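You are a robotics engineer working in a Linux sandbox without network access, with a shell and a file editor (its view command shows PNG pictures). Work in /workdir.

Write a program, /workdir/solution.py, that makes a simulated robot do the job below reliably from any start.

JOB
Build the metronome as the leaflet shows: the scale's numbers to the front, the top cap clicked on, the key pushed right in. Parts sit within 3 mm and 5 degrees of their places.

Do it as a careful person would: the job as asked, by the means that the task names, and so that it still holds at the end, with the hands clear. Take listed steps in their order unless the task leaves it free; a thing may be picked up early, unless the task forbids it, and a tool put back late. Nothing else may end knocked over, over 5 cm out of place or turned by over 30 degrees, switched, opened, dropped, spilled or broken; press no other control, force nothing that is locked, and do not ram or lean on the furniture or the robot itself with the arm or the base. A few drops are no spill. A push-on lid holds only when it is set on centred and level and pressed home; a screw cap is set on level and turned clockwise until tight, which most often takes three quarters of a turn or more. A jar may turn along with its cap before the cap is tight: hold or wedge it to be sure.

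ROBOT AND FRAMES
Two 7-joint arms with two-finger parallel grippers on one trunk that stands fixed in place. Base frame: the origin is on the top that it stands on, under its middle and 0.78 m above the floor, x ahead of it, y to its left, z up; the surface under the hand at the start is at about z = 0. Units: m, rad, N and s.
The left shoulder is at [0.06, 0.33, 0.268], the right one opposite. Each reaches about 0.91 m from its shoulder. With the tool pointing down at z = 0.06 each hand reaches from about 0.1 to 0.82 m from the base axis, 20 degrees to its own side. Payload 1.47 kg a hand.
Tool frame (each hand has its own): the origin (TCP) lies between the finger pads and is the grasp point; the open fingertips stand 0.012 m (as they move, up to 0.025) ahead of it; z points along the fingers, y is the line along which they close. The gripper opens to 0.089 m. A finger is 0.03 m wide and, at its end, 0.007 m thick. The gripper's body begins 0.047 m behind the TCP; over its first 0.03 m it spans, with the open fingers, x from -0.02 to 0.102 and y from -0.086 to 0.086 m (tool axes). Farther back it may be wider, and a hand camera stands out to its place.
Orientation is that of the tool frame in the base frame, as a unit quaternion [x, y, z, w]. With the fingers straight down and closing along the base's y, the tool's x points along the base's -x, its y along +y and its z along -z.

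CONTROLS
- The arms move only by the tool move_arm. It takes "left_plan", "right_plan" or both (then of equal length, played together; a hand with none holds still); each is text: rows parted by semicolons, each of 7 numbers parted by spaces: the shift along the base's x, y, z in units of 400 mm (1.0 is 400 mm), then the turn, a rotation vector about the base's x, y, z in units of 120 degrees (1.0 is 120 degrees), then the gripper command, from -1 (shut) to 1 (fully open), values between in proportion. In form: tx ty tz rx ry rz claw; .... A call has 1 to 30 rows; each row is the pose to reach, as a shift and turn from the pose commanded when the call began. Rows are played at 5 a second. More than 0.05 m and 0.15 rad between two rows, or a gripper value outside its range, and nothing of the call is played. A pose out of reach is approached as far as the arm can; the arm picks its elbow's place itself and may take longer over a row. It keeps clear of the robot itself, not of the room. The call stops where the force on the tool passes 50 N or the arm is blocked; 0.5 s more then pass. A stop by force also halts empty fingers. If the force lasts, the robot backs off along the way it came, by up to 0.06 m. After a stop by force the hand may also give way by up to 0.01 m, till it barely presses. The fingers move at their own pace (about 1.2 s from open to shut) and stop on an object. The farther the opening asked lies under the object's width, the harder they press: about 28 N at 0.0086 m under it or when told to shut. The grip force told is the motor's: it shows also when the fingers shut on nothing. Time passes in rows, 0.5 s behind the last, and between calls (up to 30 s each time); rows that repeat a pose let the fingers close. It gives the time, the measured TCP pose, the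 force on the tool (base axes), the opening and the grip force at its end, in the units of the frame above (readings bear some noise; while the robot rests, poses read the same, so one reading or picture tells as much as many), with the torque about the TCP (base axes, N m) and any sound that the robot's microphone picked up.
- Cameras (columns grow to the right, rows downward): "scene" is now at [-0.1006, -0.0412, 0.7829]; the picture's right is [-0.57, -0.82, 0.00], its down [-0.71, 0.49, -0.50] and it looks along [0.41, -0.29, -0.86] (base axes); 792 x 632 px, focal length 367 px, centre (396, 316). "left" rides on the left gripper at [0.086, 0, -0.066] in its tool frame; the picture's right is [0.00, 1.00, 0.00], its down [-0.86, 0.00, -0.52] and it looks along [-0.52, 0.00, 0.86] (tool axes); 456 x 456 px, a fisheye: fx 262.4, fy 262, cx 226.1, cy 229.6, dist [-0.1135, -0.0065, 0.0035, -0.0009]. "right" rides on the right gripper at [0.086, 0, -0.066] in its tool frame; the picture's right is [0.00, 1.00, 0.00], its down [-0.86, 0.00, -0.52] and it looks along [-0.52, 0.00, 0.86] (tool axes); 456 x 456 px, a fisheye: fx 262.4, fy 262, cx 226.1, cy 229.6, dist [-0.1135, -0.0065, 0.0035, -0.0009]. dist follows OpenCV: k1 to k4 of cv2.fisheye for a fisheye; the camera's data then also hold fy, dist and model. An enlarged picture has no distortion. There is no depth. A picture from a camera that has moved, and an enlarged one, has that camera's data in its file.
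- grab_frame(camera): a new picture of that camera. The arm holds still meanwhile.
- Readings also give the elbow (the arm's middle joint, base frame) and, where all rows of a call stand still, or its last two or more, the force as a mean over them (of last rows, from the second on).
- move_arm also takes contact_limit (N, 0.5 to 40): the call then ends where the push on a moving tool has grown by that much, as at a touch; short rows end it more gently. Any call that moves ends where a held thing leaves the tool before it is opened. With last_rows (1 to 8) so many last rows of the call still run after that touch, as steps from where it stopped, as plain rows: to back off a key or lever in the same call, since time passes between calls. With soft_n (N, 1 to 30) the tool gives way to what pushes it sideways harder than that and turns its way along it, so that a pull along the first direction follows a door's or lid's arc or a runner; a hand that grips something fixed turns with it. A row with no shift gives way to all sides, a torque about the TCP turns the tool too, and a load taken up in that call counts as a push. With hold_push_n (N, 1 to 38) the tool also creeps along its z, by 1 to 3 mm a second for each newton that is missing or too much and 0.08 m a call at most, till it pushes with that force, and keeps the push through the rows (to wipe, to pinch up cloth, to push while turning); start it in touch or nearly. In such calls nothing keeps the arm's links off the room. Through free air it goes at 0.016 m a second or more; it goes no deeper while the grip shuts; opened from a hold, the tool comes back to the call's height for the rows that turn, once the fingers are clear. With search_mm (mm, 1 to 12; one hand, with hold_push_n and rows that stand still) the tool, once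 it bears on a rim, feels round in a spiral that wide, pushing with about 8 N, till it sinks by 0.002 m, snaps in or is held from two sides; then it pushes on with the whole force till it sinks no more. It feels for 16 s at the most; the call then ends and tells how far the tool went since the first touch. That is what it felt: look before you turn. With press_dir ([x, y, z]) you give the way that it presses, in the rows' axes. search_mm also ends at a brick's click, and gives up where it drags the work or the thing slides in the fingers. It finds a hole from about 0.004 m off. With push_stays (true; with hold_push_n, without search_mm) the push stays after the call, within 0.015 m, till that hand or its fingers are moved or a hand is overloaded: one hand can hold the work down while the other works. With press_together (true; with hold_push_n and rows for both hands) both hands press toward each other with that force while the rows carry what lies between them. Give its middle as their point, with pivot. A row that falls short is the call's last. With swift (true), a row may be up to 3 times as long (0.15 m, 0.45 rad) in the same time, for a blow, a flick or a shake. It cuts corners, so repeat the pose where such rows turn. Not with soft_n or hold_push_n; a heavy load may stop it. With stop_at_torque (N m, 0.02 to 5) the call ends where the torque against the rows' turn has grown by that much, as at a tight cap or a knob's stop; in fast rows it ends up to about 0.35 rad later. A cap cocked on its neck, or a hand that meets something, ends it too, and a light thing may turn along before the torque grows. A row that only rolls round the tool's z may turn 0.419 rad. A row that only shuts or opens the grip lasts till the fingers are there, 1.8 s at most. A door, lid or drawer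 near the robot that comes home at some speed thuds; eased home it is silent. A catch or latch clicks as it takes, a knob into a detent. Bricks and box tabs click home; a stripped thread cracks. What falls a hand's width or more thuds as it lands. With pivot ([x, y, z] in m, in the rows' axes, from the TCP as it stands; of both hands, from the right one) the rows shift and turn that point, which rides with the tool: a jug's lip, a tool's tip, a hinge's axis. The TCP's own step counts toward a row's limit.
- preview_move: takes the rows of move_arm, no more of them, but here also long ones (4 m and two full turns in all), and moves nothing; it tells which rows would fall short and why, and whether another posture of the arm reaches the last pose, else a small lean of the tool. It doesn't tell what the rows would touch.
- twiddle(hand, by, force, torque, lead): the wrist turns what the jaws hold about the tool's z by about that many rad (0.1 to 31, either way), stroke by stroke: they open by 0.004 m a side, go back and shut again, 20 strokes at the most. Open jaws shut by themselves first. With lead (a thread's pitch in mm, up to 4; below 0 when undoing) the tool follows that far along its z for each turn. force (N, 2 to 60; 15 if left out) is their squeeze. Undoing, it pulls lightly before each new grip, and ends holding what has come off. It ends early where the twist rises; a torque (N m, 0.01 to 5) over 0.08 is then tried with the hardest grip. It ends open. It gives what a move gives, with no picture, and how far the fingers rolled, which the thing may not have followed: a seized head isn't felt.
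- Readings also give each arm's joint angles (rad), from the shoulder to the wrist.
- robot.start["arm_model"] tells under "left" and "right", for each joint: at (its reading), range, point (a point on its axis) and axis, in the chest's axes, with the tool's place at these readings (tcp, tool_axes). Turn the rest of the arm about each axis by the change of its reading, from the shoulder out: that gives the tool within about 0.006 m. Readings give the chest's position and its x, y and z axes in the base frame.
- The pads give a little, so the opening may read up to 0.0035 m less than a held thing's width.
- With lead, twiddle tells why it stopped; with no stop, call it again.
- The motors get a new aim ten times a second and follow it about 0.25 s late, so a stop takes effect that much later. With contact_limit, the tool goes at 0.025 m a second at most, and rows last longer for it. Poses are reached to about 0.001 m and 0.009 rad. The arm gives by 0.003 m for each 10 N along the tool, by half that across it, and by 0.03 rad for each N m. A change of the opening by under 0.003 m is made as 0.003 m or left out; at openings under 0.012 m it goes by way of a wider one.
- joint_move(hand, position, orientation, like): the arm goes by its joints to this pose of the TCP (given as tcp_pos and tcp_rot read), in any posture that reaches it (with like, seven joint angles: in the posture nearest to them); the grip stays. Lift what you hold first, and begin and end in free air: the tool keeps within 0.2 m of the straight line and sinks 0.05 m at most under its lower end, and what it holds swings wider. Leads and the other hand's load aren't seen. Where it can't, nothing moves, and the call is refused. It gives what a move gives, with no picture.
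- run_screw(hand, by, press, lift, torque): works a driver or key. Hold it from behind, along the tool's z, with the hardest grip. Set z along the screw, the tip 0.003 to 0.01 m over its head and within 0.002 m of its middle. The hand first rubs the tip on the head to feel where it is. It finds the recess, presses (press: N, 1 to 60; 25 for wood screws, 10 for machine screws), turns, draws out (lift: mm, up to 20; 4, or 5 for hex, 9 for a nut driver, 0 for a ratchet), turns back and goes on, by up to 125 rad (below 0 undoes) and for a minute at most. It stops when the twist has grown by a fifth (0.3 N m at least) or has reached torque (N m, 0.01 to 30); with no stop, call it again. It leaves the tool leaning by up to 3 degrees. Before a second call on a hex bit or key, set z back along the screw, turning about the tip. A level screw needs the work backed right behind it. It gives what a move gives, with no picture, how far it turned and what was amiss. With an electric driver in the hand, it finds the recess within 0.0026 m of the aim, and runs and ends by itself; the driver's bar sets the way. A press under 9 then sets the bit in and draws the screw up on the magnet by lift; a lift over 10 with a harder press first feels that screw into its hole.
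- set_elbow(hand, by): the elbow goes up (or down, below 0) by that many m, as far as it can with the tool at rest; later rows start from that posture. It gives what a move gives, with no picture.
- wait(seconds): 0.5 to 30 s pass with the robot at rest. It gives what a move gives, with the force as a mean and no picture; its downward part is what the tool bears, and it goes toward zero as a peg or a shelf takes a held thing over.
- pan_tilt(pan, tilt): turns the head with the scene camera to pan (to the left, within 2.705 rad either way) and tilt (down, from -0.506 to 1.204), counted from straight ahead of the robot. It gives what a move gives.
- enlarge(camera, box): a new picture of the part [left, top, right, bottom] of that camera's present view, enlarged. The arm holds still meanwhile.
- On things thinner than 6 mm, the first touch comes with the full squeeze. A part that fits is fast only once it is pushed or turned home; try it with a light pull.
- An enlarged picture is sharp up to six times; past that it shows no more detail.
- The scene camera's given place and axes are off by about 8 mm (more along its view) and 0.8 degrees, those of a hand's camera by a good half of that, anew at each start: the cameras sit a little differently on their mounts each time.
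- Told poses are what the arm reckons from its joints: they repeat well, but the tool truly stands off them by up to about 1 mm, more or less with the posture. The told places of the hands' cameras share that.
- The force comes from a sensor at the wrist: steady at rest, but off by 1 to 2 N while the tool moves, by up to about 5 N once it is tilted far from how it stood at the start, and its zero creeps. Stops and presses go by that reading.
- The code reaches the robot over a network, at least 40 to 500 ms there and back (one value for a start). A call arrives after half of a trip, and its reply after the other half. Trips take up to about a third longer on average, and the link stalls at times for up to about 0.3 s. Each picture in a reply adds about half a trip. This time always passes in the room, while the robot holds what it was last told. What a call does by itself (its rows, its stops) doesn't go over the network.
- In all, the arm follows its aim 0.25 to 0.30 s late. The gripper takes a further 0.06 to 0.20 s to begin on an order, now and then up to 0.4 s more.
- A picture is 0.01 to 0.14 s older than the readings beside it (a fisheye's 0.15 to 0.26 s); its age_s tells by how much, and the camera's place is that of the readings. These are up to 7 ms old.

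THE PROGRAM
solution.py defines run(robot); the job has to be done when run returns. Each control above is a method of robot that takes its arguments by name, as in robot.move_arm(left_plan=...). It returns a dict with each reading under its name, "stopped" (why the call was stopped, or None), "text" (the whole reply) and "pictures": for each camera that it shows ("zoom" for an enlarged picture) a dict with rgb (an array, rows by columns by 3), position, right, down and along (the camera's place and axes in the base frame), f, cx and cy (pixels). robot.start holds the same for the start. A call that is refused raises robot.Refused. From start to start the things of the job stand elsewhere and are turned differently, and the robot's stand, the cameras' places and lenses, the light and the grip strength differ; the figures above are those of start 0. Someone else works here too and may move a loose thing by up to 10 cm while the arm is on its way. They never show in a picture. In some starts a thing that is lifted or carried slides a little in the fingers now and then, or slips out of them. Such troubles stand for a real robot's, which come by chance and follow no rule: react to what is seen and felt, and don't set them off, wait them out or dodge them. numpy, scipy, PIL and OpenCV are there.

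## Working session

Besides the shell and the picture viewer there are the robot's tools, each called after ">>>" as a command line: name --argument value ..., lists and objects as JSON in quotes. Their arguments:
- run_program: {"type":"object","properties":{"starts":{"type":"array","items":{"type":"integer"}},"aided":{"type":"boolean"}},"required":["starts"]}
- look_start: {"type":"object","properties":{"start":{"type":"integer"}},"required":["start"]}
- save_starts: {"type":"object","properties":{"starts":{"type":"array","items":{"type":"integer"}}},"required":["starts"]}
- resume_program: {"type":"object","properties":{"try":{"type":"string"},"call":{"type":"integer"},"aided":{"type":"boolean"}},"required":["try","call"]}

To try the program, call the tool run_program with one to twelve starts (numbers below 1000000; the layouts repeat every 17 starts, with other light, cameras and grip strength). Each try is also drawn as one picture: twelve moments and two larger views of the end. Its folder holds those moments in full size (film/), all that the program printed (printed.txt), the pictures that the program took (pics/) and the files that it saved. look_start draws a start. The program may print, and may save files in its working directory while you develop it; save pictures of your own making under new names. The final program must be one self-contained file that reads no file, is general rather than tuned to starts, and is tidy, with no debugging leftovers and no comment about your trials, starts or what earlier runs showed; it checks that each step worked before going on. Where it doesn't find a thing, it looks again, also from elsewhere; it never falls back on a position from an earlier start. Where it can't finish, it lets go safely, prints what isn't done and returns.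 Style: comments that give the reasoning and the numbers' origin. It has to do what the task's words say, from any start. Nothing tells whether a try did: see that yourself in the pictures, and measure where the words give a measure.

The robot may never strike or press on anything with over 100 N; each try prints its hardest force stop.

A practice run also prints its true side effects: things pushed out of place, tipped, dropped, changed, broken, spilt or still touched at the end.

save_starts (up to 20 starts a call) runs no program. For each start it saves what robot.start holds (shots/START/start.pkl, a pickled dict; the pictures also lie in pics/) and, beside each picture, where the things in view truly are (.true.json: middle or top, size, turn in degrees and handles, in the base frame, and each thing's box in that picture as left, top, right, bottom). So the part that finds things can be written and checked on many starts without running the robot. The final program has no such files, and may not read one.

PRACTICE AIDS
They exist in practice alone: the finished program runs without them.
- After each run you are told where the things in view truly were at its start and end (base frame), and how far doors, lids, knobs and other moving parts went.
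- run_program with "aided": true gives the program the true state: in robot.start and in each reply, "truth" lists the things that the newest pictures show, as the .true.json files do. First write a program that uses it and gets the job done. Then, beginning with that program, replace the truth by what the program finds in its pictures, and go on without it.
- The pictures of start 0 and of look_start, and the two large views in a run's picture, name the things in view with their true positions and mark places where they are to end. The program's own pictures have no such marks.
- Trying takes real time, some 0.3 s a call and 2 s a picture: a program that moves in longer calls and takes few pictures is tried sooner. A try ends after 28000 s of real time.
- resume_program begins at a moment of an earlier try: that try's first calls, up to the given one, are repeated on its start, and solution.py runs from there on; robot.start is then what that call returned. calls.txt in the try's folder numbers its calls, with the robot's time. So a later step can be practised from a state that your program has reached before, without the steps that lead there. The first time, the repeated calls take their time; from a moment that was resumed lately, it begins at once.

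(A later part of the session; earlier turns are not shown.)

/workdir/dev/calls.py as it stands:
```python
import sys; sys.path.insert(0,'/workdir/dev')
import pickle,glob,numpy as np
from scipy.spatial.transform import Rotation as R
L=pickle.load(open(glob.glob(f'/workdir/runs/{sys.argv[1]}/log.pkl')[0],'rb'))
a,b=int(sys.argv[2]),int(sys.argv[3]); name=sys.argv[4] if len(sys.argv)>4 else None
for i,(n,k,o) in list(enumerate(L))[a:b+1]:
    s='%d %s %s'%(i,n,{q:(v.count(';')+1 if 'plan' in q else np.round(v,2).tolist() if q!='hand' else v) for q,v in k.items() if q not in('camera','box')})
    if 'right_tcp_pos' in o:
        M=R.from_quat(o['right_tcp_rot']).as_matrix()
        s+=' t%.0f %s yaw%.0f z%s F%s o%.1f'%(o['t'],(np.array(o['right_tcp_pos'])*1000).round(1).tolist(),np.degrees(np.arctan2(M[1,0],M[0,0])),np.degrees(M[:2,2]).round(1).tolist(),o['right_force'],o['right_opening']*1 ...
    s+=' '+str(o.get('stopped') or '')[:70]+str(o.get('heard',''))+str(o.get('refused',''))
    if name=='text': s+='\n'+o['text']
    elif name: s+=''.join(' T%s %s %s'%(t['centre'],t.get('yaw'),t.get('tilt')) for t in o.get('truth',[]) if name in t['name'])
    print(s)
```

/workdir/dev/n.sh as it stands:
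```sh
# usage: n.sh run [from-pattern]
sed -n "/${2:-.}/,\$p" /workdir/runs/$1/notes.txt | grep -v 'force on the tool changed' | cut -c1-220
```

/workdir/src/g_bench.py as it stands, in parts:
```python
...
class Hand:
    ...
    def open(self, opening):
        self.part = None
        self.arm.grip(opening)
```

View /workdir/start0/pics/000_scene.png

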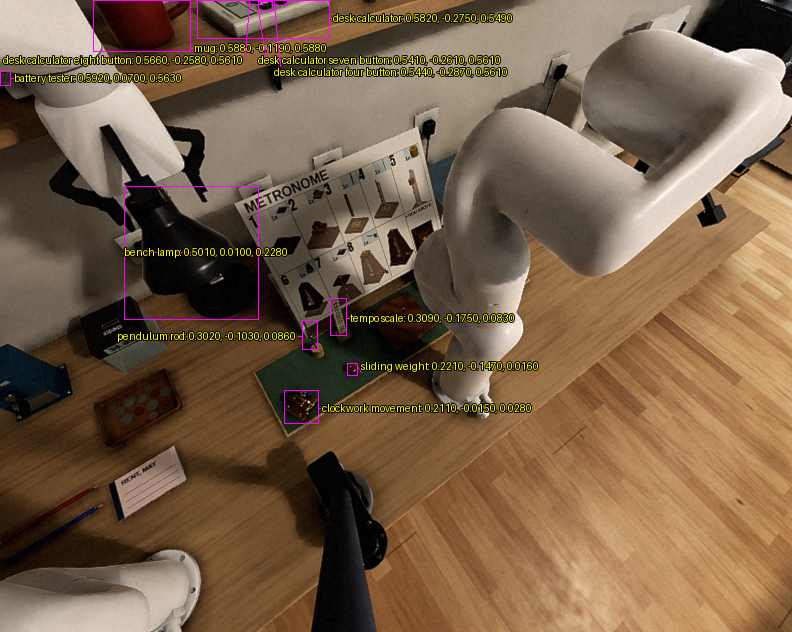

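```bash
cd /workdir && sh dev/n.sh 016_start1; ls runs/016_start1 runs/016_start1/film; cat dev/off.py dev/mont.py
```

```text
16 board [259.1 -310.2 8.0 0.0 0.0 0.0] miss 0.49
18 case [-63.5 -161.8 -0.1 -0.1 0.2 130.3] 0.72
18 cap [37.4 -285.3 0.0 -0.0 -0.0 -0.3] 0.66
20 movement [-39.9 289.5 -0.0 -0.0 -0.0 5.5] 0.53
20 weight [-45.3 145.2 -0.0 -0.0 -0.0 7.9] 0.73
20 == movement 0
22 see movement [-0.6 0.5 0.1 0.1 -0.0 -0.2] 0.81
25 see movement [-0.3 -0.0 0.3 -0.0 -0.0 -0.1] 0.75
26 opening 48.00 force [-0.1 0.9 0.1]
28 held movement [0.0 0.1 0.3 0.1 0.2 0.1] 0.75
31 held movement [-0.2 0.1 0.3 0.1 0.6 0.1] 0.74
31 base plinth [-0.7 0.1 -0.0 0.0 -0.0 -0.2] 0.61
33 miss [0.1 0.3 0.1]
34 miss [-0.6 0.2 -0.0]
35 miss [0.5 -0.5 0.5]
36 left 0.83 force [-0.3 -0.2 -0.1] at [-0.6 -0.0 0.9 -0.1 0.1 0.1] []
39 press 0.3:4 0.2:7 0.2:14
40 eased 1.83 force [-0.1 -0.1 -0.5]
45 check plinth [-0.3 0.5 0.2 0.3 0.4 0.1] 0.62
45 check movement [-1.7 0.2 16.2 -0.2 -0.1 -0.0] 0.71
45 == scale 0
48 see scale [0.2 0.1 -0.0 -0.9 1.9 0.4] 0.81
51 see scale [0.4 0.0 -0.0 -0.1 -0.2 0.1] 0.83
52 opening 3.60 force [-0.1 0.3 0.0]
54 held scale [0.3 1.6 -0.0 0.5 -0.0 -0.2] 0.88
57 held scale [0.2 1.8 -0.1 0.6 -0.0 -0.1] 0.91
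57 base movement [1.2 0.2 -0.0 -0.0 -0.0 0.2] 0.78
59 miss [0.1 -0.2 0.7]
60 miss [-0.6 -0.1 -0.1]
61 miss [0.3 0.5 0.3]
62 left 11.92 force [-0.3 -0.1 0.6] at [-0.1 -0.4 11.9 0.1 0.1 -0.1] []
63 stop stopped in row 3 (right hand): it sank and bears again, or is held from two sides; the commanded pose is now the measured one
63 search 5.00 force [-0.3 -0.2 0.5] at [0.6 1.9 -0.1 -0.0 0.1 0.0]
64 left -0.08 force [-0.6 0.1 0.5]
67 press -0.1:2 -0.3:7 -0.3:9
68 eased -0.18 force [-0.7 0.3 3.0]
73 check movement [-1.8 1.2 16.3 -0.0 -0.4 -0.8] 0.53
73 check scale [-3.3 0.5 43.6 0.5 0.2 -0.5] 0.80
73 == rod 0
75 see rod [0.5 0.5 -0.0 -1.5 0.2 -0.0] 0.59
78 see rod [-0.4 -0.1 -0.0 0.2 0.3 -0.0] 0.58
79 opening 4.30 force [-0.1 0.4 -0.3]
81 held rod [-0.6 0.4 -0.4 0.0 0.2 0.0] 0.51
84 held rod [0.5 0.5 -0.7 0.1 -0.5 0.0] 0.60
84 base movement [-0.6 0.5 -0.0 -0.0 -0.0 -1.1] 0.77
86 miss [-0.2 0.9 -0.3]
87 miss [-0.1 0.8 0.2]
88 miss [0.1 -0.6 0.7]
89 left -0.84 force [0.0 -0.1 0.5] at [0.1 0.2 -0.8 -0.3 -0.1 -0.1] []
92 press -0.8:3 -0.7:6 -0.7:8
93 eased -0.77 force [0.8 0.0 3.1]
97 check movement [-2.3 1.6 16.2 -0.1 -0.3 -1.3] 0.61
97 check rod [-19.9 1.1 30.8 0.7 2.4 -1.1] 0.51
97 == weight 0
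99 see weight [-0.2 -0.1 -0.1 0.0 0.0 0.1] 0.82
102 see weight [-0.3 -0.2 -0.1 0.0 0.0 0.3] 0.69
103 opening 19.20 force [-0.3 0.4 0.1]
105 held weight [-0.6 -0.1 -0.5 -0.0 0.4 -0.0] 0.75
111 held weight [-0.7 -0.1 -0.6 0.0 0.4 -0.0] 0.73
111 base rod [-1.1 -0.0 -0.0 -1.0 -0.4 0.0] 0.41
113 miss [0.1 0.2 0.1]
114 miss [-0.6 0.2 -1.7]
115 miss [-0.8 -0.3 -3.7]
116 left 72.39 force [0.2 -0.2 -7.4] at [0.5 0.4 72.4 0.0 -0.3 -0.0] []
117 stop fell short
117 search 24.50 force [-1.0 2.1 -1.6] at [1.9 -1.0 -2.3 0.2 0.1 1.5]
118 left -1.65 force [-0.3 1.3 -4.5]
124 press -1.8:-2 -2.0:-0 -2.3:1 -2.6:5 -2.9:7 -2.9:9
125 eased -2.79 force [-1.0 0.5 3.9]
127 stop fell short
129 check scale [-4.5 0.5 44.3 1.0 5.7 -0.5] 0.84
129 check rod [-20.9 1.0 30.8 -1.4 -1.4 -1.0] 0.38
129 check weight [-17.3 1.0 118.4 -0.2 2.1 -1.1] 0.17
129 == case 0
131 see case [-0.6 -0.3 0.1 -0.1 -0.1 -0.1] 0.82
134 see case [-0.1 -0.2 -0.1 -0.0 0.0 0.1] 0.79
135 opening 54.00 force [-0.8 0.3 0.1]
137 held case [0.1 -0.3 0.1 -0.0 -0.1 -0.2] 0.81
140 held case [0.2 0.1 0.2 0.1 -0.2 -0.2] 0.79
140 base plinth [1.5 0.2 -0.0 0.0 0.0 0.0] 0.42
142 miss [-1.1 -0.8 -0.0]
143 miss [-0.3 0.2 -0.8]
144 miss [0.3 -0.6 -1.1]
146 left 0.05 force [-0.6 -0.1 1.9] at [0.4 0.7 0.1 0.2 -0.2 -0.3] []
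149 press 0.1:4 -0.0:8 -0.0:10
150 eased 0.05 force [-0.3 0.2 2.1]
154 check plinth [-0.2 2.8 -1.1 -0.4 -0.7 -0.1] 0.69
154 check case [2.1 -0.9 15.8 0.1 0.1 -0.5] 0.73
154 == cap 2
157 see cap [-0.0 1.2 0.4 -0.0 0.0 0.2] 0.72
160 see cap [-0.3 -0.0 -0.1 -0.0 -0.0 0.1] 0.68
161 opening 17.50 force [-0.2 0.3 -0.3]
163 held cap [0.6 0.6 1.2 3.0 -0.0 -0.2] 0.77
166 held cap [0.5 0.7 1.3 3.4 -0.0 -0.3] 0.75
166 base case [-0.5 1.2 0.1 -0.1 0.0 0.0] 0.73
168 miss [-0.4 0.3 0.0]
169 miss [-0.5 0.1 0.1]
170 miss [0.4 -0.5 0.3]
171 left 2.97 force [-0.3 -0.4 0.6] at [0.3 0.0 3.0 -0.1 -0.1 -0.2] []
185 press 2.9:2 2.8:6 2.7:8 1.7:10heard: snap 1.6:13 1.0:15 0.7:18 0.6:19 0.8:23 0.7:26 0.7:28 0.6:32 0.6:34 0.6:38
186 eased 0.57 force [0.5 -1.6 7.7]
188 stop fell short
191 check case [3.0 0.2 15.9 0.4 0.3 -0.5] 0.90
191 check cap [-9.4 0.6 196.7 0.8 0.0 -0.3] 0.70
191 == key 0
194 see key [0.3 1.5 0.1 -0.1 -0.1 0.0] 0.69
197 see key [0.1 -1.0 0.1 -0.1 -0.1 -0.0] 0.62
198 opening 4.00 force [-0.3 0.3 -0.3]
200 held key [-0.2 0.7 1.4 0.8 -0.0 0.1] 0.34
203 held key [-0.1 0.9 0.7 0.0 -0.0 0.1] 0.34
203 base plinth [-0.2 -1.2 -0.1 0.1 0.0 0.3] 0.57
205 miss [0.1 0.2 -0.3]
206 miss [-0.5 -0.3 0.2]
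207 miss [-0.6 -0.0 -0.0]
208 left 12.05 force [-0.2 0.4 -0.4] at [-0.1 -12.1 -0.1 -0.0 0.1 -0.1] []
209 stop stopped in row 3 (right hand): it sank and bears again, or is held from two sides; the commanded pose is now the measured one
209 search 3.90 force [0.5 -0.4 0.0] at [0.3 -4.6 1.5 -0.0 -0.1 -0.3]
210 left 3.95 force [0.2 1.4 0.0]
221 press 3.7:2 3.5:4 2.9:6 0.8:6 -0.4:7 -2.4:6 -3.7:6 -4.9:6 -6.6:7 -7.6:8 -9.8:7
222 eased -9.23 force [2.3 -0.3 0.1]
226 check movement [-2.3 -0.3 15.9 0.1 -0.1 -0.8] 0.00
226 check case [2.8 3.0 17.0 -0.5 0.4 -0.5] 0.63
226 check key [-6.2 -40.8 40.9 -0.3 -2.6 -0.9] 0.48
runs/016_start1:
calls.txt
film
film.png
fits.pkl
log.pkl
notes.txt
pics
printed.txt
solution.py

runs/016_start1/film:
00_0s.png
01_16s.png
02_42s.png
03_63s.png
04_86s.png
05_121s.png
06_156s.png
07_188s.png
08_239s.png
09_289s.png
10_357s.png
11_405s.png
import pickle,cv2,numpy as np,json
from scipy.spatial.transform import Rotation as Rot
from scipy.optimize import least_squares
np.set_printoptions(precision=4,suppress=True,linewidth=160)
def loadlog(run):
    import glob
    L=pickle.load(open(glob.glob(f'/workdir/runs/{run}/log.pkl')[0],'rb'))
    for n,k,o in L:
        for c,p in o.get('pictures',{}).items(): p['rgb']=cv2.imdecode(p['rgb'],1)
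    return L
def views(run,hand='right'):
    V=[];last=None
    for i,(n,k,o) in enumerate(loadlog(run)):
        if hand+'_tcp_pos' in o: last=o
        for c,p in o.get('pictures',{}).items():
            if k.get('camera')==hand:
                V.append(dict(p,call=i,kind=c,box=k.get('box'),tp=np.array(last[hand+'_tcp_pos']),tR=Rot.from_quat(last[hand+'_tcp_rot']).as_matrix(),q=last[hand+'_joint angles']))
    return V
def cam(v,x):
    R=np.array([v['right'],v['down'],v['along']]).T
    return np.array(v['position'])+v['tR']@x[:3], Rot.from_rotvec(v['tR']@x[3:6]).as_matrix()@R
def rays(v,x,uv):
    c,R=cam(v,x); uv=np.atleast_2d(uv)
    d=np.c_[(uv[:,0]-v['cx'])/v['f'],(uv[:,1]-v['cy'])/v['f'],np.ones(len(uv))]@R.T
    return c,d/np.linalg.norm(d,axis=1)[:,None]
def proj(v,x,P):
    c,R=cam(v,x); q=(np.atleast_2d(P)-c)@R
    return q[:,:2]/q[:,2:]*v['f']+[v['cx'],v['cy']]
def sheet(ims,cols,out='/tmp/m.png',g=0.55,labels=None,rot=False):
    h=max(i.shape[0] for i in ims); w=max(i.shape[1] for i in ims); rows=(len(ims)+cols-1)//cols
    M=np.zeros((rows*h,cols*w,3),np.uint8)
    for k,i in enumerate(ims):
        if rot: i=i[::-1,::-1]
        i=np.ascontiguousarray((255*(i/255.)**g).astype(np.uint8)[:,:,::-1])
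        cv2.putText(i,str(labels[k] if labels is not None else k),(4,14),0,0.45,(0,255,255),1)
        M[k//cols*h:k//cols*h+i.shape[0],k%cols*w:k%cols*w+i.shape[1]]=i
    cv2.imwrite(out,M)
_a=np.radians(31.15)
CAMR=np.array([[0,1,0],[-np.cos(_a),0,-np.sin(_a)],[-np.sin(_a),0,np.cos(_a)]]).T
CAMP=np.array([0.0866,0.0009,-0.0656])
def picviews(run):
    import glob
    V={}
    for f in sorted(glob.glob(f'/workdir/runs/{run}*/pics/*zoom.png')):
        v=json.load(open(f[:-3]+'json')); v['rgb']=cv2.imread(f)[:,:,::-1].copy()
        v['tR']=np.array([v['right'],v['down'],v['along']]).T@CAMR.T; v['tp']=v['position']-v['tR']@CAMP
        V[int(f.split('/')[-1][:3])]=v
    return V
def tri(obs,x):
    A=np.zeros((3,3));b=np.zeros(3);rs=[]
    for v,uv in obs:
        c,d=rays(v,x,np.array(uv,float)); M=np.eye(3)-np.outer(d,d); A+=M;b+=M@c; rs.append((M,c))
    P=np.linalg.solve(A,b); return P,max(np.linalg.norm(M@(P-c)) for M,c in rs)
import sys,cv2,numpy as np
# usage: mont.py out cols [rot] [g=gamma] [s=scale] files
a=sys.argv[1:]; out=a.pop(0); cols=int(a.pop(0)); rot=False; g=1; sc=1
while a[0]=='rot' or a[0][:2] in('g=','s='):
    x=a.pop(0)
    if x=='rot': rot=True
    elif x[0]=='g': g=float(x[2:])
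    else: sc=float(x[2:])
ims=[]
for f in a:
    im=cv2.imread(f)
    if rot: im=im[::-1,::-1].copy()
    im=(255*(im/255.)**g).astype(np.uint8)
    if sc!=1: im=cv2.resize(im,None,fx=sc,fy=sc,interpolation=cv2.INTER_CUBIC if sc>1 else cv2.INTER_AREA)
    cv2.putText(im,f.split('/')[-1][:-4],(4,14),0,0.45,(0,255,255),1)
    ims.append(im)
h=max(i.shape[0] for i in ims); w=max(i.shape[1] for i in ims)
rows=(len(ims)+cols-1)//cols
M=np.zeros((rows*h,cols*w,3),np.uint8)
for k,i in enumerate(ims): M[k//cols*h:k//cols*h+i.shape[0],k%cols*w:k%cols*w+i.shape[1]]=i
cv2.imwrite(out,M)
```

```bash
cd /workdir && python dev/calls.py 016_start1 186 226 key | cut -c1-260; cat shots/1/pics/000_scene.true.json | head -c 3000
```

```text
186 move_arm {'right_plan': 2} t346 [249.4, -307.4, 242.0] yaw-91 z[0.1, -3.4] F[0.1, -1.0, 7.3] o17.5  T[0.212, -0.601, 0.022] -90.0 0
187 move_arm {'right_plan': 3} t348 [249.3, -307.4, 242.0] yaw-91 z[0.1, -3.2] F[-0.4, 0.8, -0.4] o25.2  T[0.212, -0.601, 0.022] -90.0 0
188 move_arm {'right_plan': 3} t349 [248.2, -306.6, 267.3] yaw-91 z[-0.3, -3.2] F[-0.5, 0.7, -0.7] o25.2  T[0.212, -0.601, 0.022] -90.0 0
189 move_arm {'right_plan': 23} t355 [230.9, -276.7, 348.9] yaw71 z[-5.2, -15.1] F[0.0, 0.9, -0.7] o88.8  T[0.212, -0.601, 0.022] -90.0 0
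190 move_arm {'right_plan': 9} t357 [225.9, -267.5, 374.2] yaw120 z[10.5, -18.7] F[-0.2, 0.9, -0.9] o88.8  T[0.212, -0.601, 0.022] -90.0 0
191 enlarge {}  T[0.212, -0.601, 0.022] -90.0 0
192 move_arm {'right_plan': 22} t363 [213.9, -562.0, 140.6] yaw-45 z[-11.3, 11.3] F[-0.4, 0.4, -0.2] o49.9  T[0.212, -0.601, 0.022] -90.0 0
193 move_arm {'right_plan': 8} t366 [211.5, -642.3, 76.5] yaw-90 z[-0.1, 14.6] F[-0.3, 0.5, -0.3] o49.9  T[0.212, -0.601, 0.022] -90.0 0
194 enlarge {}  T[0.212, -0.601, 0.022] -90.0 0
195 move_arm {'right_plan': 3} t367 [211.6, -640.6, 76.7] yaw-90 z[-0.1, 14.7] F[-0.8, 0.4, -0.3] o18.0  T[0.212, -0.601, 0.022] -90.0 0
196 move_arm {'right_plan': 9, 'contact_limit': 5} t370 [211.4, -640.4, 38.7] yaw-90 z[0.2, 14.5] F[-0.3, 0.4, -0.3] o18.0  T[0.212, -0.601, 0.022] -90.0 0
197 enlarge {}  T[0.212, -0.601, 0.022] -90.0 0
198 move_arm {'right_plan': 3} t372 [211.5, -640.3, 38.7] yaw-90 z[0.2, 14.5] F[-0.3, 0.3, -0.3] o4.0  T[0.212, -0.601, 0.022] -90.0 0
199 move_arm {'right_plan': 10} t374 [211.7, -640.2, 80.8] yaw-90 z[0.2, 14.5] F[-0.3, 0.2, -0.7] o4.0  T[0.212, -0.601, 0.064] -90.0 0
200 enlarge {}  T[0.212, -0.601, 0.064] -90.0 0
201 move_arm {'right_plan': 11} t378 [252.0, -444.8, 61.6] yaw-92 z[0.5, 14.0] F[-0.3, 0.3, -0.4] o4.0  T[0.253, -0.406, 0.045] -92.0 0
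202 enlarge {}  T[0.253, -0.406, 0.045] -92.0 0
203 enlarge {}  T[0.253, -0.406, 0.045] -92.0 0
204 move_arm {'right_plan': 1} t379 [253.0, -445.0, 61.5] yaw-91 z[0.3, 14.6] F[-0.9, 0.5, -0.3] o4.0  T[0.254, -0.406, 0.045] -91.0 0
205 move_arm {'right_plan': 5} t381 [253.2, -419.2, 61.8] yaw-91 z[0.3, 14.6] F[-0.5, 0.3, -0.5] o4.0  T[0.254, -0.38, 0.045] -91.0 0
206 move_arm {'right_plan': 1} t382 [253.6, -416.7, 61.4] yaw-91 z[0.3, 14.6] F[-0.3, 0.1, -0.4] o4.0  T[0.254, -0.377, 0.045] -91.0 0
207 move_arm {'right_plan': 1} t382 [253.7, -415.0, 61.6] yaw-91 z[0.3, 14.6] F[-0.4, 0.2, -0.4] o4.0  T[0.254, -0.376, 0.045] -91.0 0
208 move_arm {'right_plan': 13, 'contact_limit': 4} t384 [253.2, -408.1, 61.4] yaw-91 z[0.3, 14.6] F[-0.6, 0.6, -0.8] o4.0 stopped in row 6 (right hand): the force on the tool changed by as muc T[0.254, -0.369, 0.045] -91.0 0
209 move_arm {'right_plan': 3, 'hold_push_n': 5, 'search_mm': 2.5, 'press_dir': [0.01, 1.0, 0.0]} t388 [253.5, -400.7, 63.0] yaw-91 z[0.5, 14.6] F[0.1, -0.2, -0.4] o4.0 stopped in row 3 (right hand): it sank and bears again, or is held fro T[0.255, -0.361, 0.0
210 move_arm {'right_plan': 6, 'contact_limit': 4} t389 [253.6, -400.0, 63.5] yaw-91 z[0.5, 14.6] F[-0.2, 1.6, -0.4] o4.0 stopped in row 3 (right hand): the force on the tool changed by as muc T[0.255, -0.361, 0.047] -91.0 1
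211 move_arm {'right_plan': 1} t390 [253.8, -399.7, 63.8] yaw-91 z[0.6, 14.5] F[-1.0, -2.1, -0.7] o4.0  T[0.255, -0.36, 0.047] -91.0 1
212 move_arm {'right_plan': 1} t391 [254.0, -399.5, 64.0] yaw-91 z[0.5, 14.3] F[-1.3, -3.6, -1.3] o4.0  T[0.255, -0.36, 0.047] -91.0 0
213 move_arm {'right_plan': 1} t392 [254.4, -398.9, 63.9] yaw-91 z[0.5, 14.4] F[-2.3, -5.7, -0.1] o4.0  T[0.255, -0.36, 0.047] -91.0 0
214 move_arm {'right_plan': 1} t393 [254.3, -396.8, 64.2] yaw-91 z[0.6, 14.2] F[-1.3, -6.2, -0.8] o4.0  T[0.255, -0.358, 0.048] -91.0 0
215 move_arm {'right_plan': 1} t393 [254.2, -395.5, 64.2] yaw-91 z[0.7, 14.2] F[-1.0, -6.3, -0.6] o4.0  T[0.255, -0.356, 0.048] -91.0 0
216 move_arm {'right_plan': 1} t394 [254.5, -393.6, 64.3] yaw-91 z[0.6, 14.3] F[-1.6, -6.0, -0.1] o4.0  T[0.255, -0.354, 0.047] -91.0 0
217 move_arm {'right_plan': 1} t395 [254.3, -392.3, 64.2] yaw-91 z[0.7, 14.4] F[-1.3, -5.8, 0.2] o4.0  T[0.255, -0.353, 0.047] -91.0 0
218 move_arm {'right_plan': 1} t396 [254.3, -391.1, 64.0] yaw-91 z[0.7, 14.4] F[-1.0, -6.0, 0.0] o4.0  T[0.255, -0.352, 0.047] -91.0 0
219 move_arm {'right_plan': 1} t397 [254.9, -389.4, 64.1] yaw-91 z[0.7, 14.2] F[-1.9, -7.2, 0.4] o4.0  T[0.256, -0.35, 0.048] -91.0 0
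220 move_arm {'right_plan': 1} t398 [254.6, -388.4, 64.4] yaw-91 z[0.7, 14.2] F[-1.7, -7.3, 0.0] o4.0  T[0.256, -0.349, 0.048] -91.0 0
221 move_arm {'right_plan': 1} t398 [254.9, -386.2, 64.5] yaw-91 z[0.7, 14.2] F[-0.9, -6.5, -0.2] o4.0  T[0.256, -0.347, 0.048] -91.0 1
222 move_arm {'right_plan': 1} t399 [253.8, -386.8, 63.5] yaw-92 z[0.6, 14.5] F[1.9, -0.1, -0.3] o4.0  T[0.255, -0.347, 0.047] -92.0 1
223 move_arm {'right_plan': 3} t401 [253.7, -386.7, 63.2] yaw-91 z[0.5, 14.5] F[-0.2, 0.4, -0.5] o10.8  T[0.255, -0.347, 0.047] -92.0 1
224 move_arm {'right_plan': 4} t402 [253.3, -397.6, 101.9] yaw-91 z[0.7, 14.4] F[-0.5, 0.8, -0.3] o10.8  T[0.255, -0.347, 0.047] -92.0 1
225 move_arm {'right_plan': 10} t405 [192.6, -458.9, 160.6] yaw-120 z[22.0, 38.0] F[0.0, 0.1, -0.6] o88.8  T[0.255, -0.347, 0.047] -92.0 1
226 enlarge {}  T[0.255, -0.347, 0.047] -92.0 1
{"time_s": 0.0, "things": [{"name": "clockwork movement", "centre": [0.219, -0.02, 0.028], "size": [0.048, 0.052, 0.04], "yaw": -85.0, "tilt": 0, "foot_top_z": [0.008, 0.048], "box": [261, 392, 299, 431]}, {"name": "tempo scale", "centre": [0.309, -0.175, 0.083], "size": [0.018, 0.004, 0.15], "yaw": -90.0, "tilt": 2, "foot_top_z": [0.008, 0.158], "box": [302, 292, 323, 333]}, {"name": "pendulum rod", "centre": [0.302, -0.103, 0.086], "size": [0.01, 0.01, 0.155], "yaw": -90.0, "tilt": 2, "foot_top_z": [0.008, 0.163], "box": [271, 319, 292, 351]}, {"name": "sliding weight", "centre": [0.214, -0.165, 0.016], "size": [0.021, 0.021, 0.016], "yaw": 12.0, "tilt": 0, "foot_top_z": [0.008, 0.024], "box": [337, 361, 349, 374]}, {"name": "pyramid case", "centre": [0.196, -0.472, 0.1], "size": [0.108, 0.108, 0.184], "yaw": 40.0, "tilt": 0, "foot_top_z": [0.008, 0.192]}, {"name": "winding key", "centre": [0.211, -0.601, 0.022], "size":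 [0.072, 0.005, 0.024], "yaw": -90.0, "tilt": 0, "foot_top_z": [0.01, 0.034]}, {"name": "top cap", "centre": [0.296, -0.595, 0.022], "size": [0.052, 0.053, 0.027], "yaw": -90.0, "tilt": 0, "foot_top_z": [0.008, 0.035]}, {"name": "mug", "centre": [0.588, -0.119, 0.588], "size": [0.117, 0.078, 0.095], "yaw": -95.0, "tilt": 0, "foot_top_z": [0.54, 0.635], "handles": [[0.584, -0.17, 0.594]], "box": [40, 0, 89, 17]}, {"name": "silver bangle", "centre": [0.28, -0.82, 0.006], "size": [0.068, 0.065, 0.012], "yaw": 0.0, "tilt": 0, "foot_top_z": [0.0, 0.012]}, {"name": "desk calculator", "centre": [0.594, -0.287, 0.549], "size": [0.115, 0.16, 0.018], "yaw": 3.0, "tilt": 0, "foot_top_z": [0.54, 0.558]}, {"name": "bench lamp", "centre": [0.501, 0.01, 0.228], "size": [0.17, 0.374, 0.456], "yaw": -90.0, "tilt": 0, "foot_top_z": [0.0, 0.456], "box": [75, 215, 217, 327]}, {"name": "ultrasonic cleaner start button", "centre": [0.407, -0.72, 0.048], "handles": [[0.407, -0.72, 0.051]], "moves": "slides", "axis": [0.0, 0.0, -1.0], "now": -0.0, "shut_open": [0.0, 0.003]}, {"name": "running medal", "centre": [0.36, -0.83, 0.003], "size": [0.048, 0.048, 0.006], "yaw": 0.0, "tilt": 0, "foot_top_z": [0.0, 0.006]}, {"name": "denim patch", "centre": [0.263, -0.996, 0.001], "corners": [[0.325, -0.931, 0.001], [0.197, -0.937, 0.001], [0.198, -1.065, 0.001], [0.326, -1.058, 0.005]], "top_z": 0.005, "own_corners": [[0.198, -1.065, 0.001], [0.326, -1.058, 0.005], [0.325, -0.931, 0.001], [0.197, -0.937, 0.001]], "lies_open": 1.0}, {"name": "leaflet", "centre": [0.45, -0.31, 0.154], "size": [0.42, 0.193, 0.307], "yaw": -90.0, "tilt": 0, "foot_top_z": [0.0, 0.307], "box": [187, 90, 421, 340]}]}
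```

View /workdir/runs/016_start1/film.png

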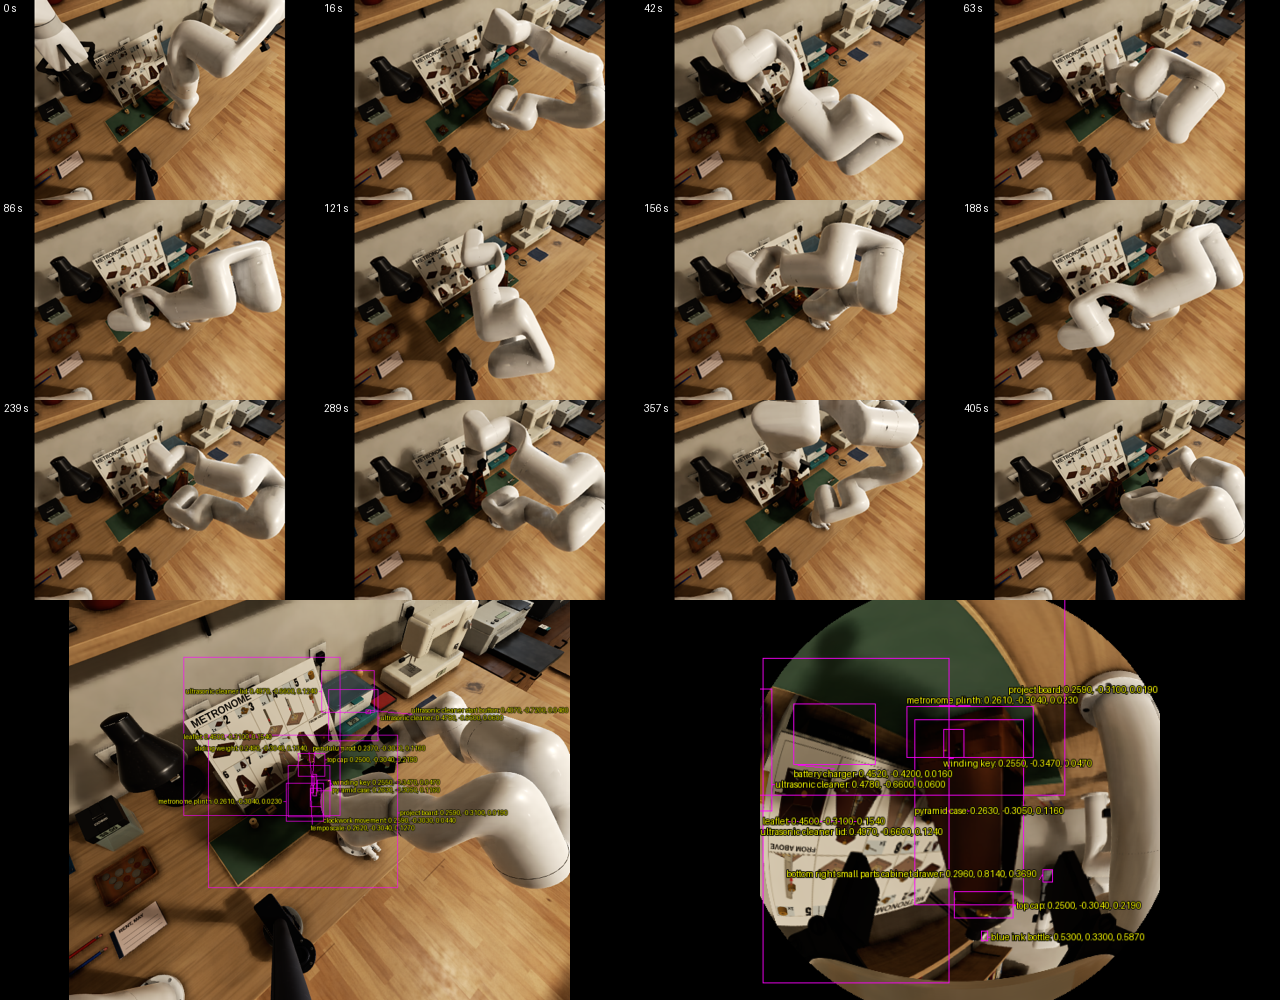

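```bash
cd /workdir && python - <<'E'
import json,glob
N={'movement':'clockwork movement','weight':'sliding weight','case':'pyramid case','cap':'top cap'}
for s in range(17):
    T={}
    for f in glob.glob(f'/workdir/shots/{s}/pics/*.true.json'):
        for t in json.load(open(f))['things']: T[t['name']]=t
    by=round(T['winding key']['centre'][1]+0.291,2)
    print(s,by,*['%s(%d,%d,%d)'%(k[:3],T[v]['centre'][0]*1000-259,(T[v]['centre'][1]-by)*1000,(T[v]['yaw']+270)%360-180) for k,v in N.items()], T['bench lamp']['centre'])
E
python - <<'E'
import pickle,numpy as np
s=pickle.load(open('/workdir/shots/1/start.pkl','rb'))
np.set_printoptions(precision=3,suppress=True)
print(s.keys())
for k,v in s['arm_model']['left'].items(): print(k,v)
print(s['text'][:1500])
E
```

```text
0 -0.31 mov(-48,295,116) wei(-38,163,-139) cas(-26,-166,65) cap(51,-291,-176) [0.501, 0.01, 0.228]
1 -0.31 mov(-40,290,5) wei(-45,145,102) cas(-63,-161,130) cap(37,-285,0) [0.501, 0.01, 0.228]
2 -0.36 mov(-39,294,153) wei(-34,104,-98) cas(-51,-148,-60) cap(67,-290,21) [0.501, -0.04, 0.228]
3 -0.41 mov(10,295,-68) wei(-48,228,57) cas(-7,-147,-24) cap(38,-285,0) [0.501, -0.09, 0.228]
4 -0.31 mov(-40,288,-113) wei(-7,220,9) cas(12,-175,-6) cap(37,-285,0) [0.501, 0.01, 0.228]
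5 -0.41 mov(2,267,-50) wei(-54,114,-98) cas(-52,-158,110) cap(56,-279,173) [0.501, -0.09, 0.228]
dict_keys(['stopped', 'text', 't', 'left_tcp_pos', 'left_tcp_rot', 'left_force', 'left_wrist_torque', 'left_opening', 'left_grip_force', 'left_joint angles', 'left_elbow', 'right_tcp_pos', 'right_tcp_rot', 'right_force', 'right_wrist_torque', 'right_opening', 'right_grip_force', 'right_joint angles', 'right_elbow', 'chest position', 'chest axes', 'head pan, tilt', 'pictures', 'arm_model'])
at [0.63844, -0.05236, 0.29339, 1.48772, 0.01571, 1.70292, -2.20662]
range [[-3.05433, 3.05433], [-2.02458, 2.05949], [-3.05433, 3.05433], [-0.05236, 3.15905], [-3.05433, 3.05433], [-1.65806, 3.10669], [-3.05433, 3.05433]]
point [[0.06, 0.33, 0.0], [0.06, 0.33, 0.0], [0.0477, 0.3391, 0.2926], [0.0789, 0.297, 0.2953], [0.2739, 0.0318, 0.4176], [0.2739, 0.0318, 0.4176], [0.3191, -0.0294, 0.3206]]
axis [[0.0, 0.0, -1.0], [0.5959, 0.8031, 0.0], [0.042, -0.0312, -0.9986], [0.8024, 0.5966, 0.0151], [-0.5898, 0.7966, -0.1328], [0.8037, 0.595, -0.0004], [-0.0003, 0.0011, 1.0]]
slides [False, False, False, False, False, False, False]
tcp [0.3192, -0.0296, 0.1708]
tool_axes [[-1.0, -0.0014, -0.0003], [-0.0014, 1.0, -0.0011], [0.0003, -0.0011, -1.0]]
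t: 0.0
left_tcp_pos: [0.3191, -0.0295, 0.4387]
left_tcp_rot: [-0.001, 1.0, -0.001, 0.0]
left_force: [0.0, 0.0, 0.0]
left_wrist_torque: [0.0, 0.0, 0.0]
left_opening: 0.0888
left_grip_force: 0.0
left_joint angles: [0.639, -0.052, 0.293, 1.487, 0.016, 1.703, -2.206]
left_elbow: [0.0791, 0.2971, 0.5631]
right_tcp_pos: [0.0679, -0.7305, 0.299]
right_tcp_rot: [0.0, 1.0, 0.0, 0.0]
right_force: [0.0, 0.0, 0.0]
right_wrist_torque: [0.0, 0.0, 0.0]
right_opening: 0.0888
right_grip_force: 0.0
right_joint angles: [-1.522, -0.265, -0.026, 2.112, -0.007, 1.295, 1.597]
right_elbow: [0.057, -0.304, 0.565]
chest position: [0.0, 0.0001, 0.268]
chest axes: [[1.0, 0.0, 0.0], [0.0, 1.0, 0.0], [0.0, 0.0, 1.0]]
head pan, tilt: [-0.689, 1.044]Traceback (most recent call last):
  File "<stdin>", line 8, in <module>
KeyError: 'bench lamp'
```

```bash
cd /workdir && python - <<'E'
import pickle,numpy as np
L=pickle.load(open('runs/016_start1/log.pkl','rb'))
for i in range(206,226):
    o=L[i][2]; T={t['name']:t for t in o.get('truth',[])}
    print(i,o.get('right_force'),o.get('right_wrist_torque'),*[(n[-5:],T[n]['centre'],T[n].get('yaw')) for n in ('winding key','clockwork movement','metronome plinth','pyramid case') if n in T])
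E
python - <<'E'
import json,glob
N={'movement':'clockwork movement','weight':'sliding weight','case':'pyramid case','cap':'top cap','plinth':'metronome plinth'}
for s in range(17):
    T={}
    for f in glob.glob(f'/workdir/shots/{s}/pics/*.true.json'):
        for t in json.load(open(f))['things']: T[t['name']]=t
    by=round(T['winding key']['centre'][1]+0.291,2)
    print(s,by,*['%s(%d,%d,%d)'%(k[:3],T[v]['centre'][0]*1000-259,(T[v]['centre'][1]-by)*1000,(T[v]['yaw']+270)%360-180) for k,v in N.items() if v in T])
E
ls pics | head; ls runs/00[2-8]*/pics | head -5
```

```text
206 [-0.3, 0.1, -0.4] [-0.03, -0.04, -0.01] ('g key', [0.254, -0.377, 0.045], -91.0) ('ement', [0.258, -0.31, 0.044], -91.0) ('linth', [0.26, -0.31, 0.023], -90.0) (' case', [0.262, -0.309, 0.116], -91.0)
207 [-0.4, 0.2, -0.4] [-0.04, -0.06, -0.01] ('g key', [0.254, -0.376, 0.045], -91.0) ('ement', [0.258, -0.31, 0.044], -91.0) ('linth', [0.26, -0.31, 0.023], -90.0) (' case', [0.262, -0.309, 0.116], -91.0)
208 [-0.6, 0.6, -0.8] [-0.07, -0.09, -0.02] ('g key', [0.254, -0.369, 0.045], -91.0) ('ement', [0.258, -0.309, 0.044], -92.0) ('linth', [0.26, -0.31, 0.023], -90.0) (' case', [0.262, -0.309, 0.116], -90.0)
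209 [0.1, -0.2, -0.4] [-0.06, -0.03, -0.03] ('g key', [0.255, -0.361, 0.047], -91.0) ('ement', [0.258, -0.308, 0.044], -92.0) ('linth', [0.26, -0.309, 0.023], -90.0) (' case', [0.262, -0.309, 0.116], -90.0)
210 [-0.2, 1.6, -0.4] [-0.02, -0.03, -0.02] ('g key', [0.255, -0.361, 0.047], -91.0) ('ement', [0.258, -0.308, 0.044], -91.0) ('linth', [0.26, -0.309, 0.023], -90.0) (' case', [0.262, -0.309, 0.116], -90.0)
211 [-1.0, -2.1, -0.7] [-0.11, -0.1, -0.01] ('g key', [0.255, -0.36, 0.047], -91.0) ('ement', [0.258, -0.308, 0.044], -91.0) ('linth', [0.26, -0.309, 0.023], -90.0) (' case', [0.262, -0.309, 0.116], -90.0)
212 [-1.3, -3.6, -1.3] [-0.16, -0.04, 0.04] ('g key', [0.255, -0.36, 0.047], -91.0) ('ement', [0.258, -0.308, 0.044], -91.0) ('linth', [0.26, -0.309, 0.023], -90.0) (' case', [0.262, -0.309, 0.116], -90.0)
213 [-2.3, -5.7, -0.1] [-0.13, -0.07, 0.07] ('g key', [0.255, -0.36, 0.047], -91.0) ('ement', [0.258, -0.308, 0.044], -91.0) ('linth', [0.26, -0.309, 0.023], -90.0) (' case', [0.262, -0.309, 0.116], -90.0)
214 [-1.3, -6.2, -0.8] [-0.13, -0.03, 0.04] ('g key', [0.255, -0.358, 0.048], -91.0) ('ement', [0.258, -0.307, 0.045], -91.0) ('linth', [0.26, -0.308, 0.023], -90.0) (' case', [0.262, -0.308, 0.116], -90.0)
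215 [-1.0, -6.3, -0.6] [-0.13, -0.03, 0.03] ('g key', [0.255, -0.356, 0.048], -91.0) ('ement', [0.258, -0.307, 0.045], -91.0) ('linth', [0.26, -0.308, 0.023], -90.0) (' case', [0.262, -0.308, 0.116], -90.0)
216 [-1.6, -6.0, -0.1] [-0.16, -0.01, 0.07] ('g key', [0.255, -0.354, 0.047], -91.0) ('ement', [0.258, -0.307, 0.045], -91.0) ('linth', [0.26, -0.308, 0.023], -90.0) (' case', [0.262, -0.308, 0.116], -90.0)
217 [-1.3, -5.8, 0.2] [-0.18, -0.06, 0.02] ('g key', [0.255, -0.353, 0.047], -91.0) ('ement', [0.258, -0.307, 0.045], -91.0) ('linth', [0.26, -0.308, 0.023], -90.0) (' case', [0.262, -0.308, 0.116], -90.0)
218 [-1.0, -6.0, 0.0] [-0.16, -0.05, 0.02] ('g key', [0.255, -0.352, 0.047], -91.0) ('ement', [0.258, -0.307, 0.045], -92.0) ('linth', [0.26, -0.308, 0.023], -90.0) (' case', [0.262, -0.308, 0.116], -90.0)
219 [-1.9, -7.2, 0.4] [-0.17, -0.03, 0.07] ('g key', [0.256, -0.35, 0.048], -91.0) ('ement', [0.259, -0.306, 0.045], -91.0) ('linth', [0.261, -0.307, 0.023], -90.0) (' case', [0.263, -0.307, 0.116], -90.0)
220 [-1.7, -7.3, 0.0] [-0.14, -0.04, 0.04] ('g key', [0.256, -0.349, 0.048], -91.0) ('ement', [0.259, -0.305, 0.045], -91.0) ('linth', [0.261, -0.306, 0.023], -90.0) (' case', [0.263, -0.306, 0.116], -90.0)
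221 [-0.9, -6.5, -0.2] [-0.16, -0.02, 0.0] ('g key', [0.256, -0.347, 0.048], -91.0) ('ement', [0.259, -0.303, 0.045], -92.0) ('linth', [0.261, -0.304, 0.023], -90.0) (' case', [0.263, -0.305, 0.116], -90.0)
222 [1.9, -0.1, -0.3] [-0.07, -0.04, -0.13] ('g key', [0.255, -0.347, 0.047], -92.0) ('ement', [0.259, -0.303, 0.045], -91.0) ('linth', [0.261, -0.304, 0.023], -90.0) (' case', [0.263, -0.305, 0.116], -90.0)
223 [-0.2, 0.4, -0.5] [-0.05, -0.03, 0.0] ('g key', [0.255, -0.347, 0.047], -92.0) ('ement', [0.259, -0.303, 0.044], -91.0) ('linth', [0.261, -0.304, 0.023], -90.0) (' case', [0.263, -0.305, 0.116], -90.0)
224 [-0.5, 0.8, -0.3] [-0.12, -0.06, -0.02] ('g key', [0.255, -0.347, 0.047], -92.0) ('ement', [0.259, -0.303, 0.044], -91.0) ('linth', [0.261, -0.304, 0.023], -90.0) (' case', [0.263, -0.305, 0.116], -90.0)
225 [0.0, 0.1, -0.6] [0.05, -0.01, 0.0] ('g key', [0.255, -0.347, 0.047], -92.0) ('ement', [0.259, -0.303, 0.044], -91.0) ('linth', [0.261, -0.304, 0.023], -90.0) (' case', [0.263, -0.305, 0.116], -90.0)
0 -0.31 mov(-48,295,116) wei(-38,163,-139) cas(-26,-166,65) cap(51,-291,-176)
1 -0.31 mov(-40,290,5) wei(-45,145,102) cas(-63,-161,130) cap(37,-285,0)
2 -0.36 mov(-39,294,153) wei(-34,104,-98) cas(-51,-148,-60) cap(67,-290,21)
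3 -0.41 mov(10,295,-68) wei(-48,228,57) cas(-7,-147,-24) cap(38,-285,0)
4 -0.31 mov(-40,288,-113) wei(-7,220,9) cas(12,-175,-6) cap(37,-285,0)
5 -0.41 mov(2,267,-50) wei(-54,114,-98) cas(-52,-158,110) cap(56,-279,173)
6 -0.31 mov(-26,134,35) wei(26,244,-123) cas(13,-175,-6) cap(35,-299,-171)
7 -0.31 mov(-39,125,8) wei(53,96,-83) cas(-43,-168,170) cap(37,-285,0)
8 -0.31 mov(-49,109,-101) wei(-42,280,8) cas(-31,-145,-24) cap(21,-296,41)
9 -0.31 mov(-3,106,-84) wei(-62,295,-171) cas(13,-175,-6) cap(38,-285,0)
10 -0.31 mov(-39,125,8) wei(-62,289,-8) cas(11,-129,-179) cap(19,-281,-144)
11 -0.26 mov(-39,125,8) wei(-28,219,130) cas(5,-136,-87) cap(51,-286,137)
12 -0.31 mov(-59,204,-123) wei(-63,280,134) cas(-59,-160,-3) cap(62,-279,-116)
13 -0.31 mov(-29,269,-163) wei(-1,103,60) cas(13,-175,-6) cap(38,-285,0)
14 -0.31 mov(-1,123,84) wei(1,183,-8) cas(-37,-142,168) cap(27,-282,18)
15 -0.31 mov(-1,263,-69) wei(5,110,18) cas(6,-153,170) cap(38,-285,0)
16 -0.36 mov(0,106,3) wei(19,288,151) cas(-27,-181,-96) cap(37,-285,0)
runs/002_start1/pics:
000_left.json
000_left.png
000_right.json
000_right.png
```

```bash
cd /workdir && python - <<'E'
import pickle,numpy as np
L=pickle.load(open('runs/016_start1/log.pkl','rb'))
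o=L[175][2]; print({k:v for k,v in o.items() if k not in('truth','pictures')and not k.startswith(('left','right'))})
last=None
for i in range(60,135):
    o=L[i][2]; T={t['name']:t for t in o.get('truth',[])}
    s=[(n[-5:],T[n]['centre'],T[n].get('tilt')) for n in ('tempo scale','pendulum rod','clockwork movement') if n in T]
    if s!=last: print(i,o.get('right_opening'),*s)
    last=s
print([t for t in L[40][2]['truth'] if t['name'] in('project board','metronome plinth')])
E
```

```text
{'stopped': None, 'text': "t: 336.8\nleft_tcp_pos: [0.2802, 0.4998, 0.4601]\nleft_tcp_rot: [-0.001, 1.0, -0.001, 0.0]\nleft_force: [-0.1, 0.1, -0.1]\nleft_wrist_torque: [-0.01, -0.03, 0.0]\nleft_opening: 0.0888\nleft_grip_force: 0.0\nleft_joint angles: [1.094, -1.08, -0.581, 1.775, -0.668, 2.248, -2.806]\nleft_elbow: [-0.0229, 0.5549, 0.4448]\nright_tcp_pos: [0.2485, -0.3077, 0.2431]\nright_tcp_rot: [-0.701, 0.712, -0.022, -0.024]\nright_force: [-4.1, -2.0, 10.1]\nright_wrist_torque: [-0.2, 0.01, 0.01]\nright_opening: 0.0175\nright_grip_force: 23.1\nright_joint angles: [-0.276, -1.14, 0.318, 2.756, 0.223, 1.501, 1.433]\nright_elbow: [-0.1722, -0.248, 0.4361]\nright joints allow a turn about the tool's z of: [1.571, -6.283]\nchest position: [0.0, 0.0001, 0.268]\nchest axes: [[1.0, 0.0, 0.0001], [0.0, 1.0, -0.0001], [-0.0001, 0.0001, 1.0]]\nhead pan, tilt: [-0.689, 1.044]\nheard: snap", 't': 336.8, 'chest position': [0.0, 0.0001, 0.268], 'chest axes': [[1.0, 0.0, 0.0001], [0.0, 1.0, -0.0001], [-0.0001, 0.0001, 1.0]], 'head pan, tilt': [-0.689, 1.044], 'heard': 'snap'}
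60 0.0036 ('scale', [0.256, -0.311, 0.146], 1) ('m rod', [0.302, -0.103, 0.086], 2) ('ement', [0.258, -0.31, 0.044], 0)
61 0.0036 ('scale', [0.255, -0.312, 0.143], 1) ('m rod', [0.302, -0.103, 0.086], 2) ('ement', [0.258, -0.31, 0.044], 0)
62 0.0036 ('scale', [0.256, -0.312, 0.139], 1) ('m rod', [0.302, -0.103, 0.086], 2) ('ement', [0.258, -0.31, 0.044], 0)
63 0.0036 ('scale', [0.256, -0.309, 0.127], 1) ('m rod', [0.302, -0.103, 0.086], 2) ('ement', [0.257, -0.309, 0.044], 0)
69 0.0108 ('scale', [0.256, -0.309, 0.127], 0) ('m rod', [0.302, -0.103, 0.086], 2) ('ement', [0.257, -0.309, 0.044], 0)
70 0.0108 ('scale', [0.256, -0.309, 0.127], 1) ('m rod', [0.302, -0.103, 0.086], 2) ('ement', [0.257, -0.309, 0.044], 0)
80 0.0043 ('scale', [0.256, -0.309, 0.127], 1) ('m rod', [0.302, -0.102, 0.127], 2) ('ement', [0.257, -0.309, 0.044], 0)
82 0.0043 ('scale', [0.256, -0.309, 0.127], 1) ('m rod', [0.242, -0.288, 0.152], 1) ('ement', [0.257, -0.309, 0.044], 0)
85 0.0043 ('scale', [0.256, -0.309, 0.127], 1) ('m rod', [0.241, -0.31, 0.151], 1) ('ement', [0.257, -0.309, 0.044], 0)
86 0.0043 ('scale', [0.256, -0.309, 0.127], 1) ('m rod', [0.241, -0.309, 0.15], 1) ('ement', [0.257, -0.309, 0.044], 0)
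87 0.0043 ('scale', [0.256, -0.309, 0.127], 1) ('m rod', [0.241, -0.309, 0.148], 1) ('ement', [0.257, -0.309, 0.044], 0)
88 0.0043 ('scale', [0.256, -0.309, 0.127], 1) ('m rod', [0.241, -0.308, 0.145], 1) ('ement', [0.257, -0.309, 0.044], 0)
89 0.0043 ('scale', [0.256, -0.309, 0.127], 0) ('m rod', [0.241, -0.308, 0.116], 1) ('ement', [0.257, -0.309, 0.044], 0)
91 0.0043 ('scale', [0.256, -0.309, 0.127], 0) ('m rod', [0.241, -0.309, 0.116], 2) ('ement', [0.257, -0.309, 0.044], 0)
93 0.0043 ('scale', [0.256, -0.309, 0.127], 0) ('m rod', [0.241, -0.309, 0.116], 1) ('ement', [0.257, -0.309, 0.044], 0)
94 0.0108 ('scale', [0.256, -0.309, 0.127], 0) ('m rod', [0.242, -0.309, 0.116], 2) ('ement', [0.257, -0.309, 0.044], 0)
116 0.0192 ('scale', [0.255, -0.309, 0.127], 0) ('m rod', [0.237, -0.309, 0.116], 2) ('ement', [0.257, -0.309, 0.044], 0)
117 0.0192 ('scale', [0.259, -0.31, 0.127], 4) ('m rod', [0.233, -0.311, 0.116], 5) ('ement', [0.257, -0.31, 0.045], 1)
118 0.0192 ('scale', [0.259, -0.311, 0.128], 4) ('m rod', [0.233, -0.311, 0.116], 5) ('ement', [0.257, -0.31, 0.045], 2)
119 0.0192 ('scale', [0.259, -0.311, 0.128], 4) ('m rod', [0.233, -0.311, 0.116], 5) ('ement', [0.257, -0.31, 0.045], 1)
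120 0.0192 ('scale', [0.259, -0.311, 0.127], 4) ('m rod', [0.233, -0.31, 0.116], 5) ('ement', [0.257, -0.31, 0.045], 1)
121 0.0192 ('scale', [0.259, -0.311, 0.127], 4) ('m rod', [0.234, -0.311, 0.116], 5) ('ement', [0.257, -0.31, 0.044], 1)
122 0.0192 ('scale', [0.26, -0.311, 0.127], 4) ('m rod', [0.234, -0.311, 0.115], 5) ('ement', [0.257, -0.31, 0.044], 0)
123 0.0192 ('scale', [0.26, -0.311, 0.127], 4) ('m rod', [0.234, -0.31, 0.115], 5) ('ement', [0.257, -0.31, 0.044], 0)
126 0.0276 ('scale', [0.26, -0.311, 0.128], 4) ('m rod', [0.234, -0.31, 0.116], 4) ('ement', [0.257, -0.31, 0.045], 1)
127 0.0276 ('scale', [0.262, -0.311, 0.127], 6) ('m rod', [0.236, -0.31, 0.116], 3) ('ement', [0.257, -0.31, 0.044], 0)
[{'name': 'metronome plinth', 'centre': [0.259, -0.31, 0.023], 'size': [0.12, 0.12, 0.03], 'yaw': -90.0, 'tilt': 0, 'foot_top_z': [0.008, 0.038]}, {'name': 'project board', 'centre': [0.259, -0.31, 0.019], 'size': [0.7, 0.175, 0.038], 'yaw': -90.0, 'tilt': 0, 'foot_top_z': [0.0, 0.038]}]
```

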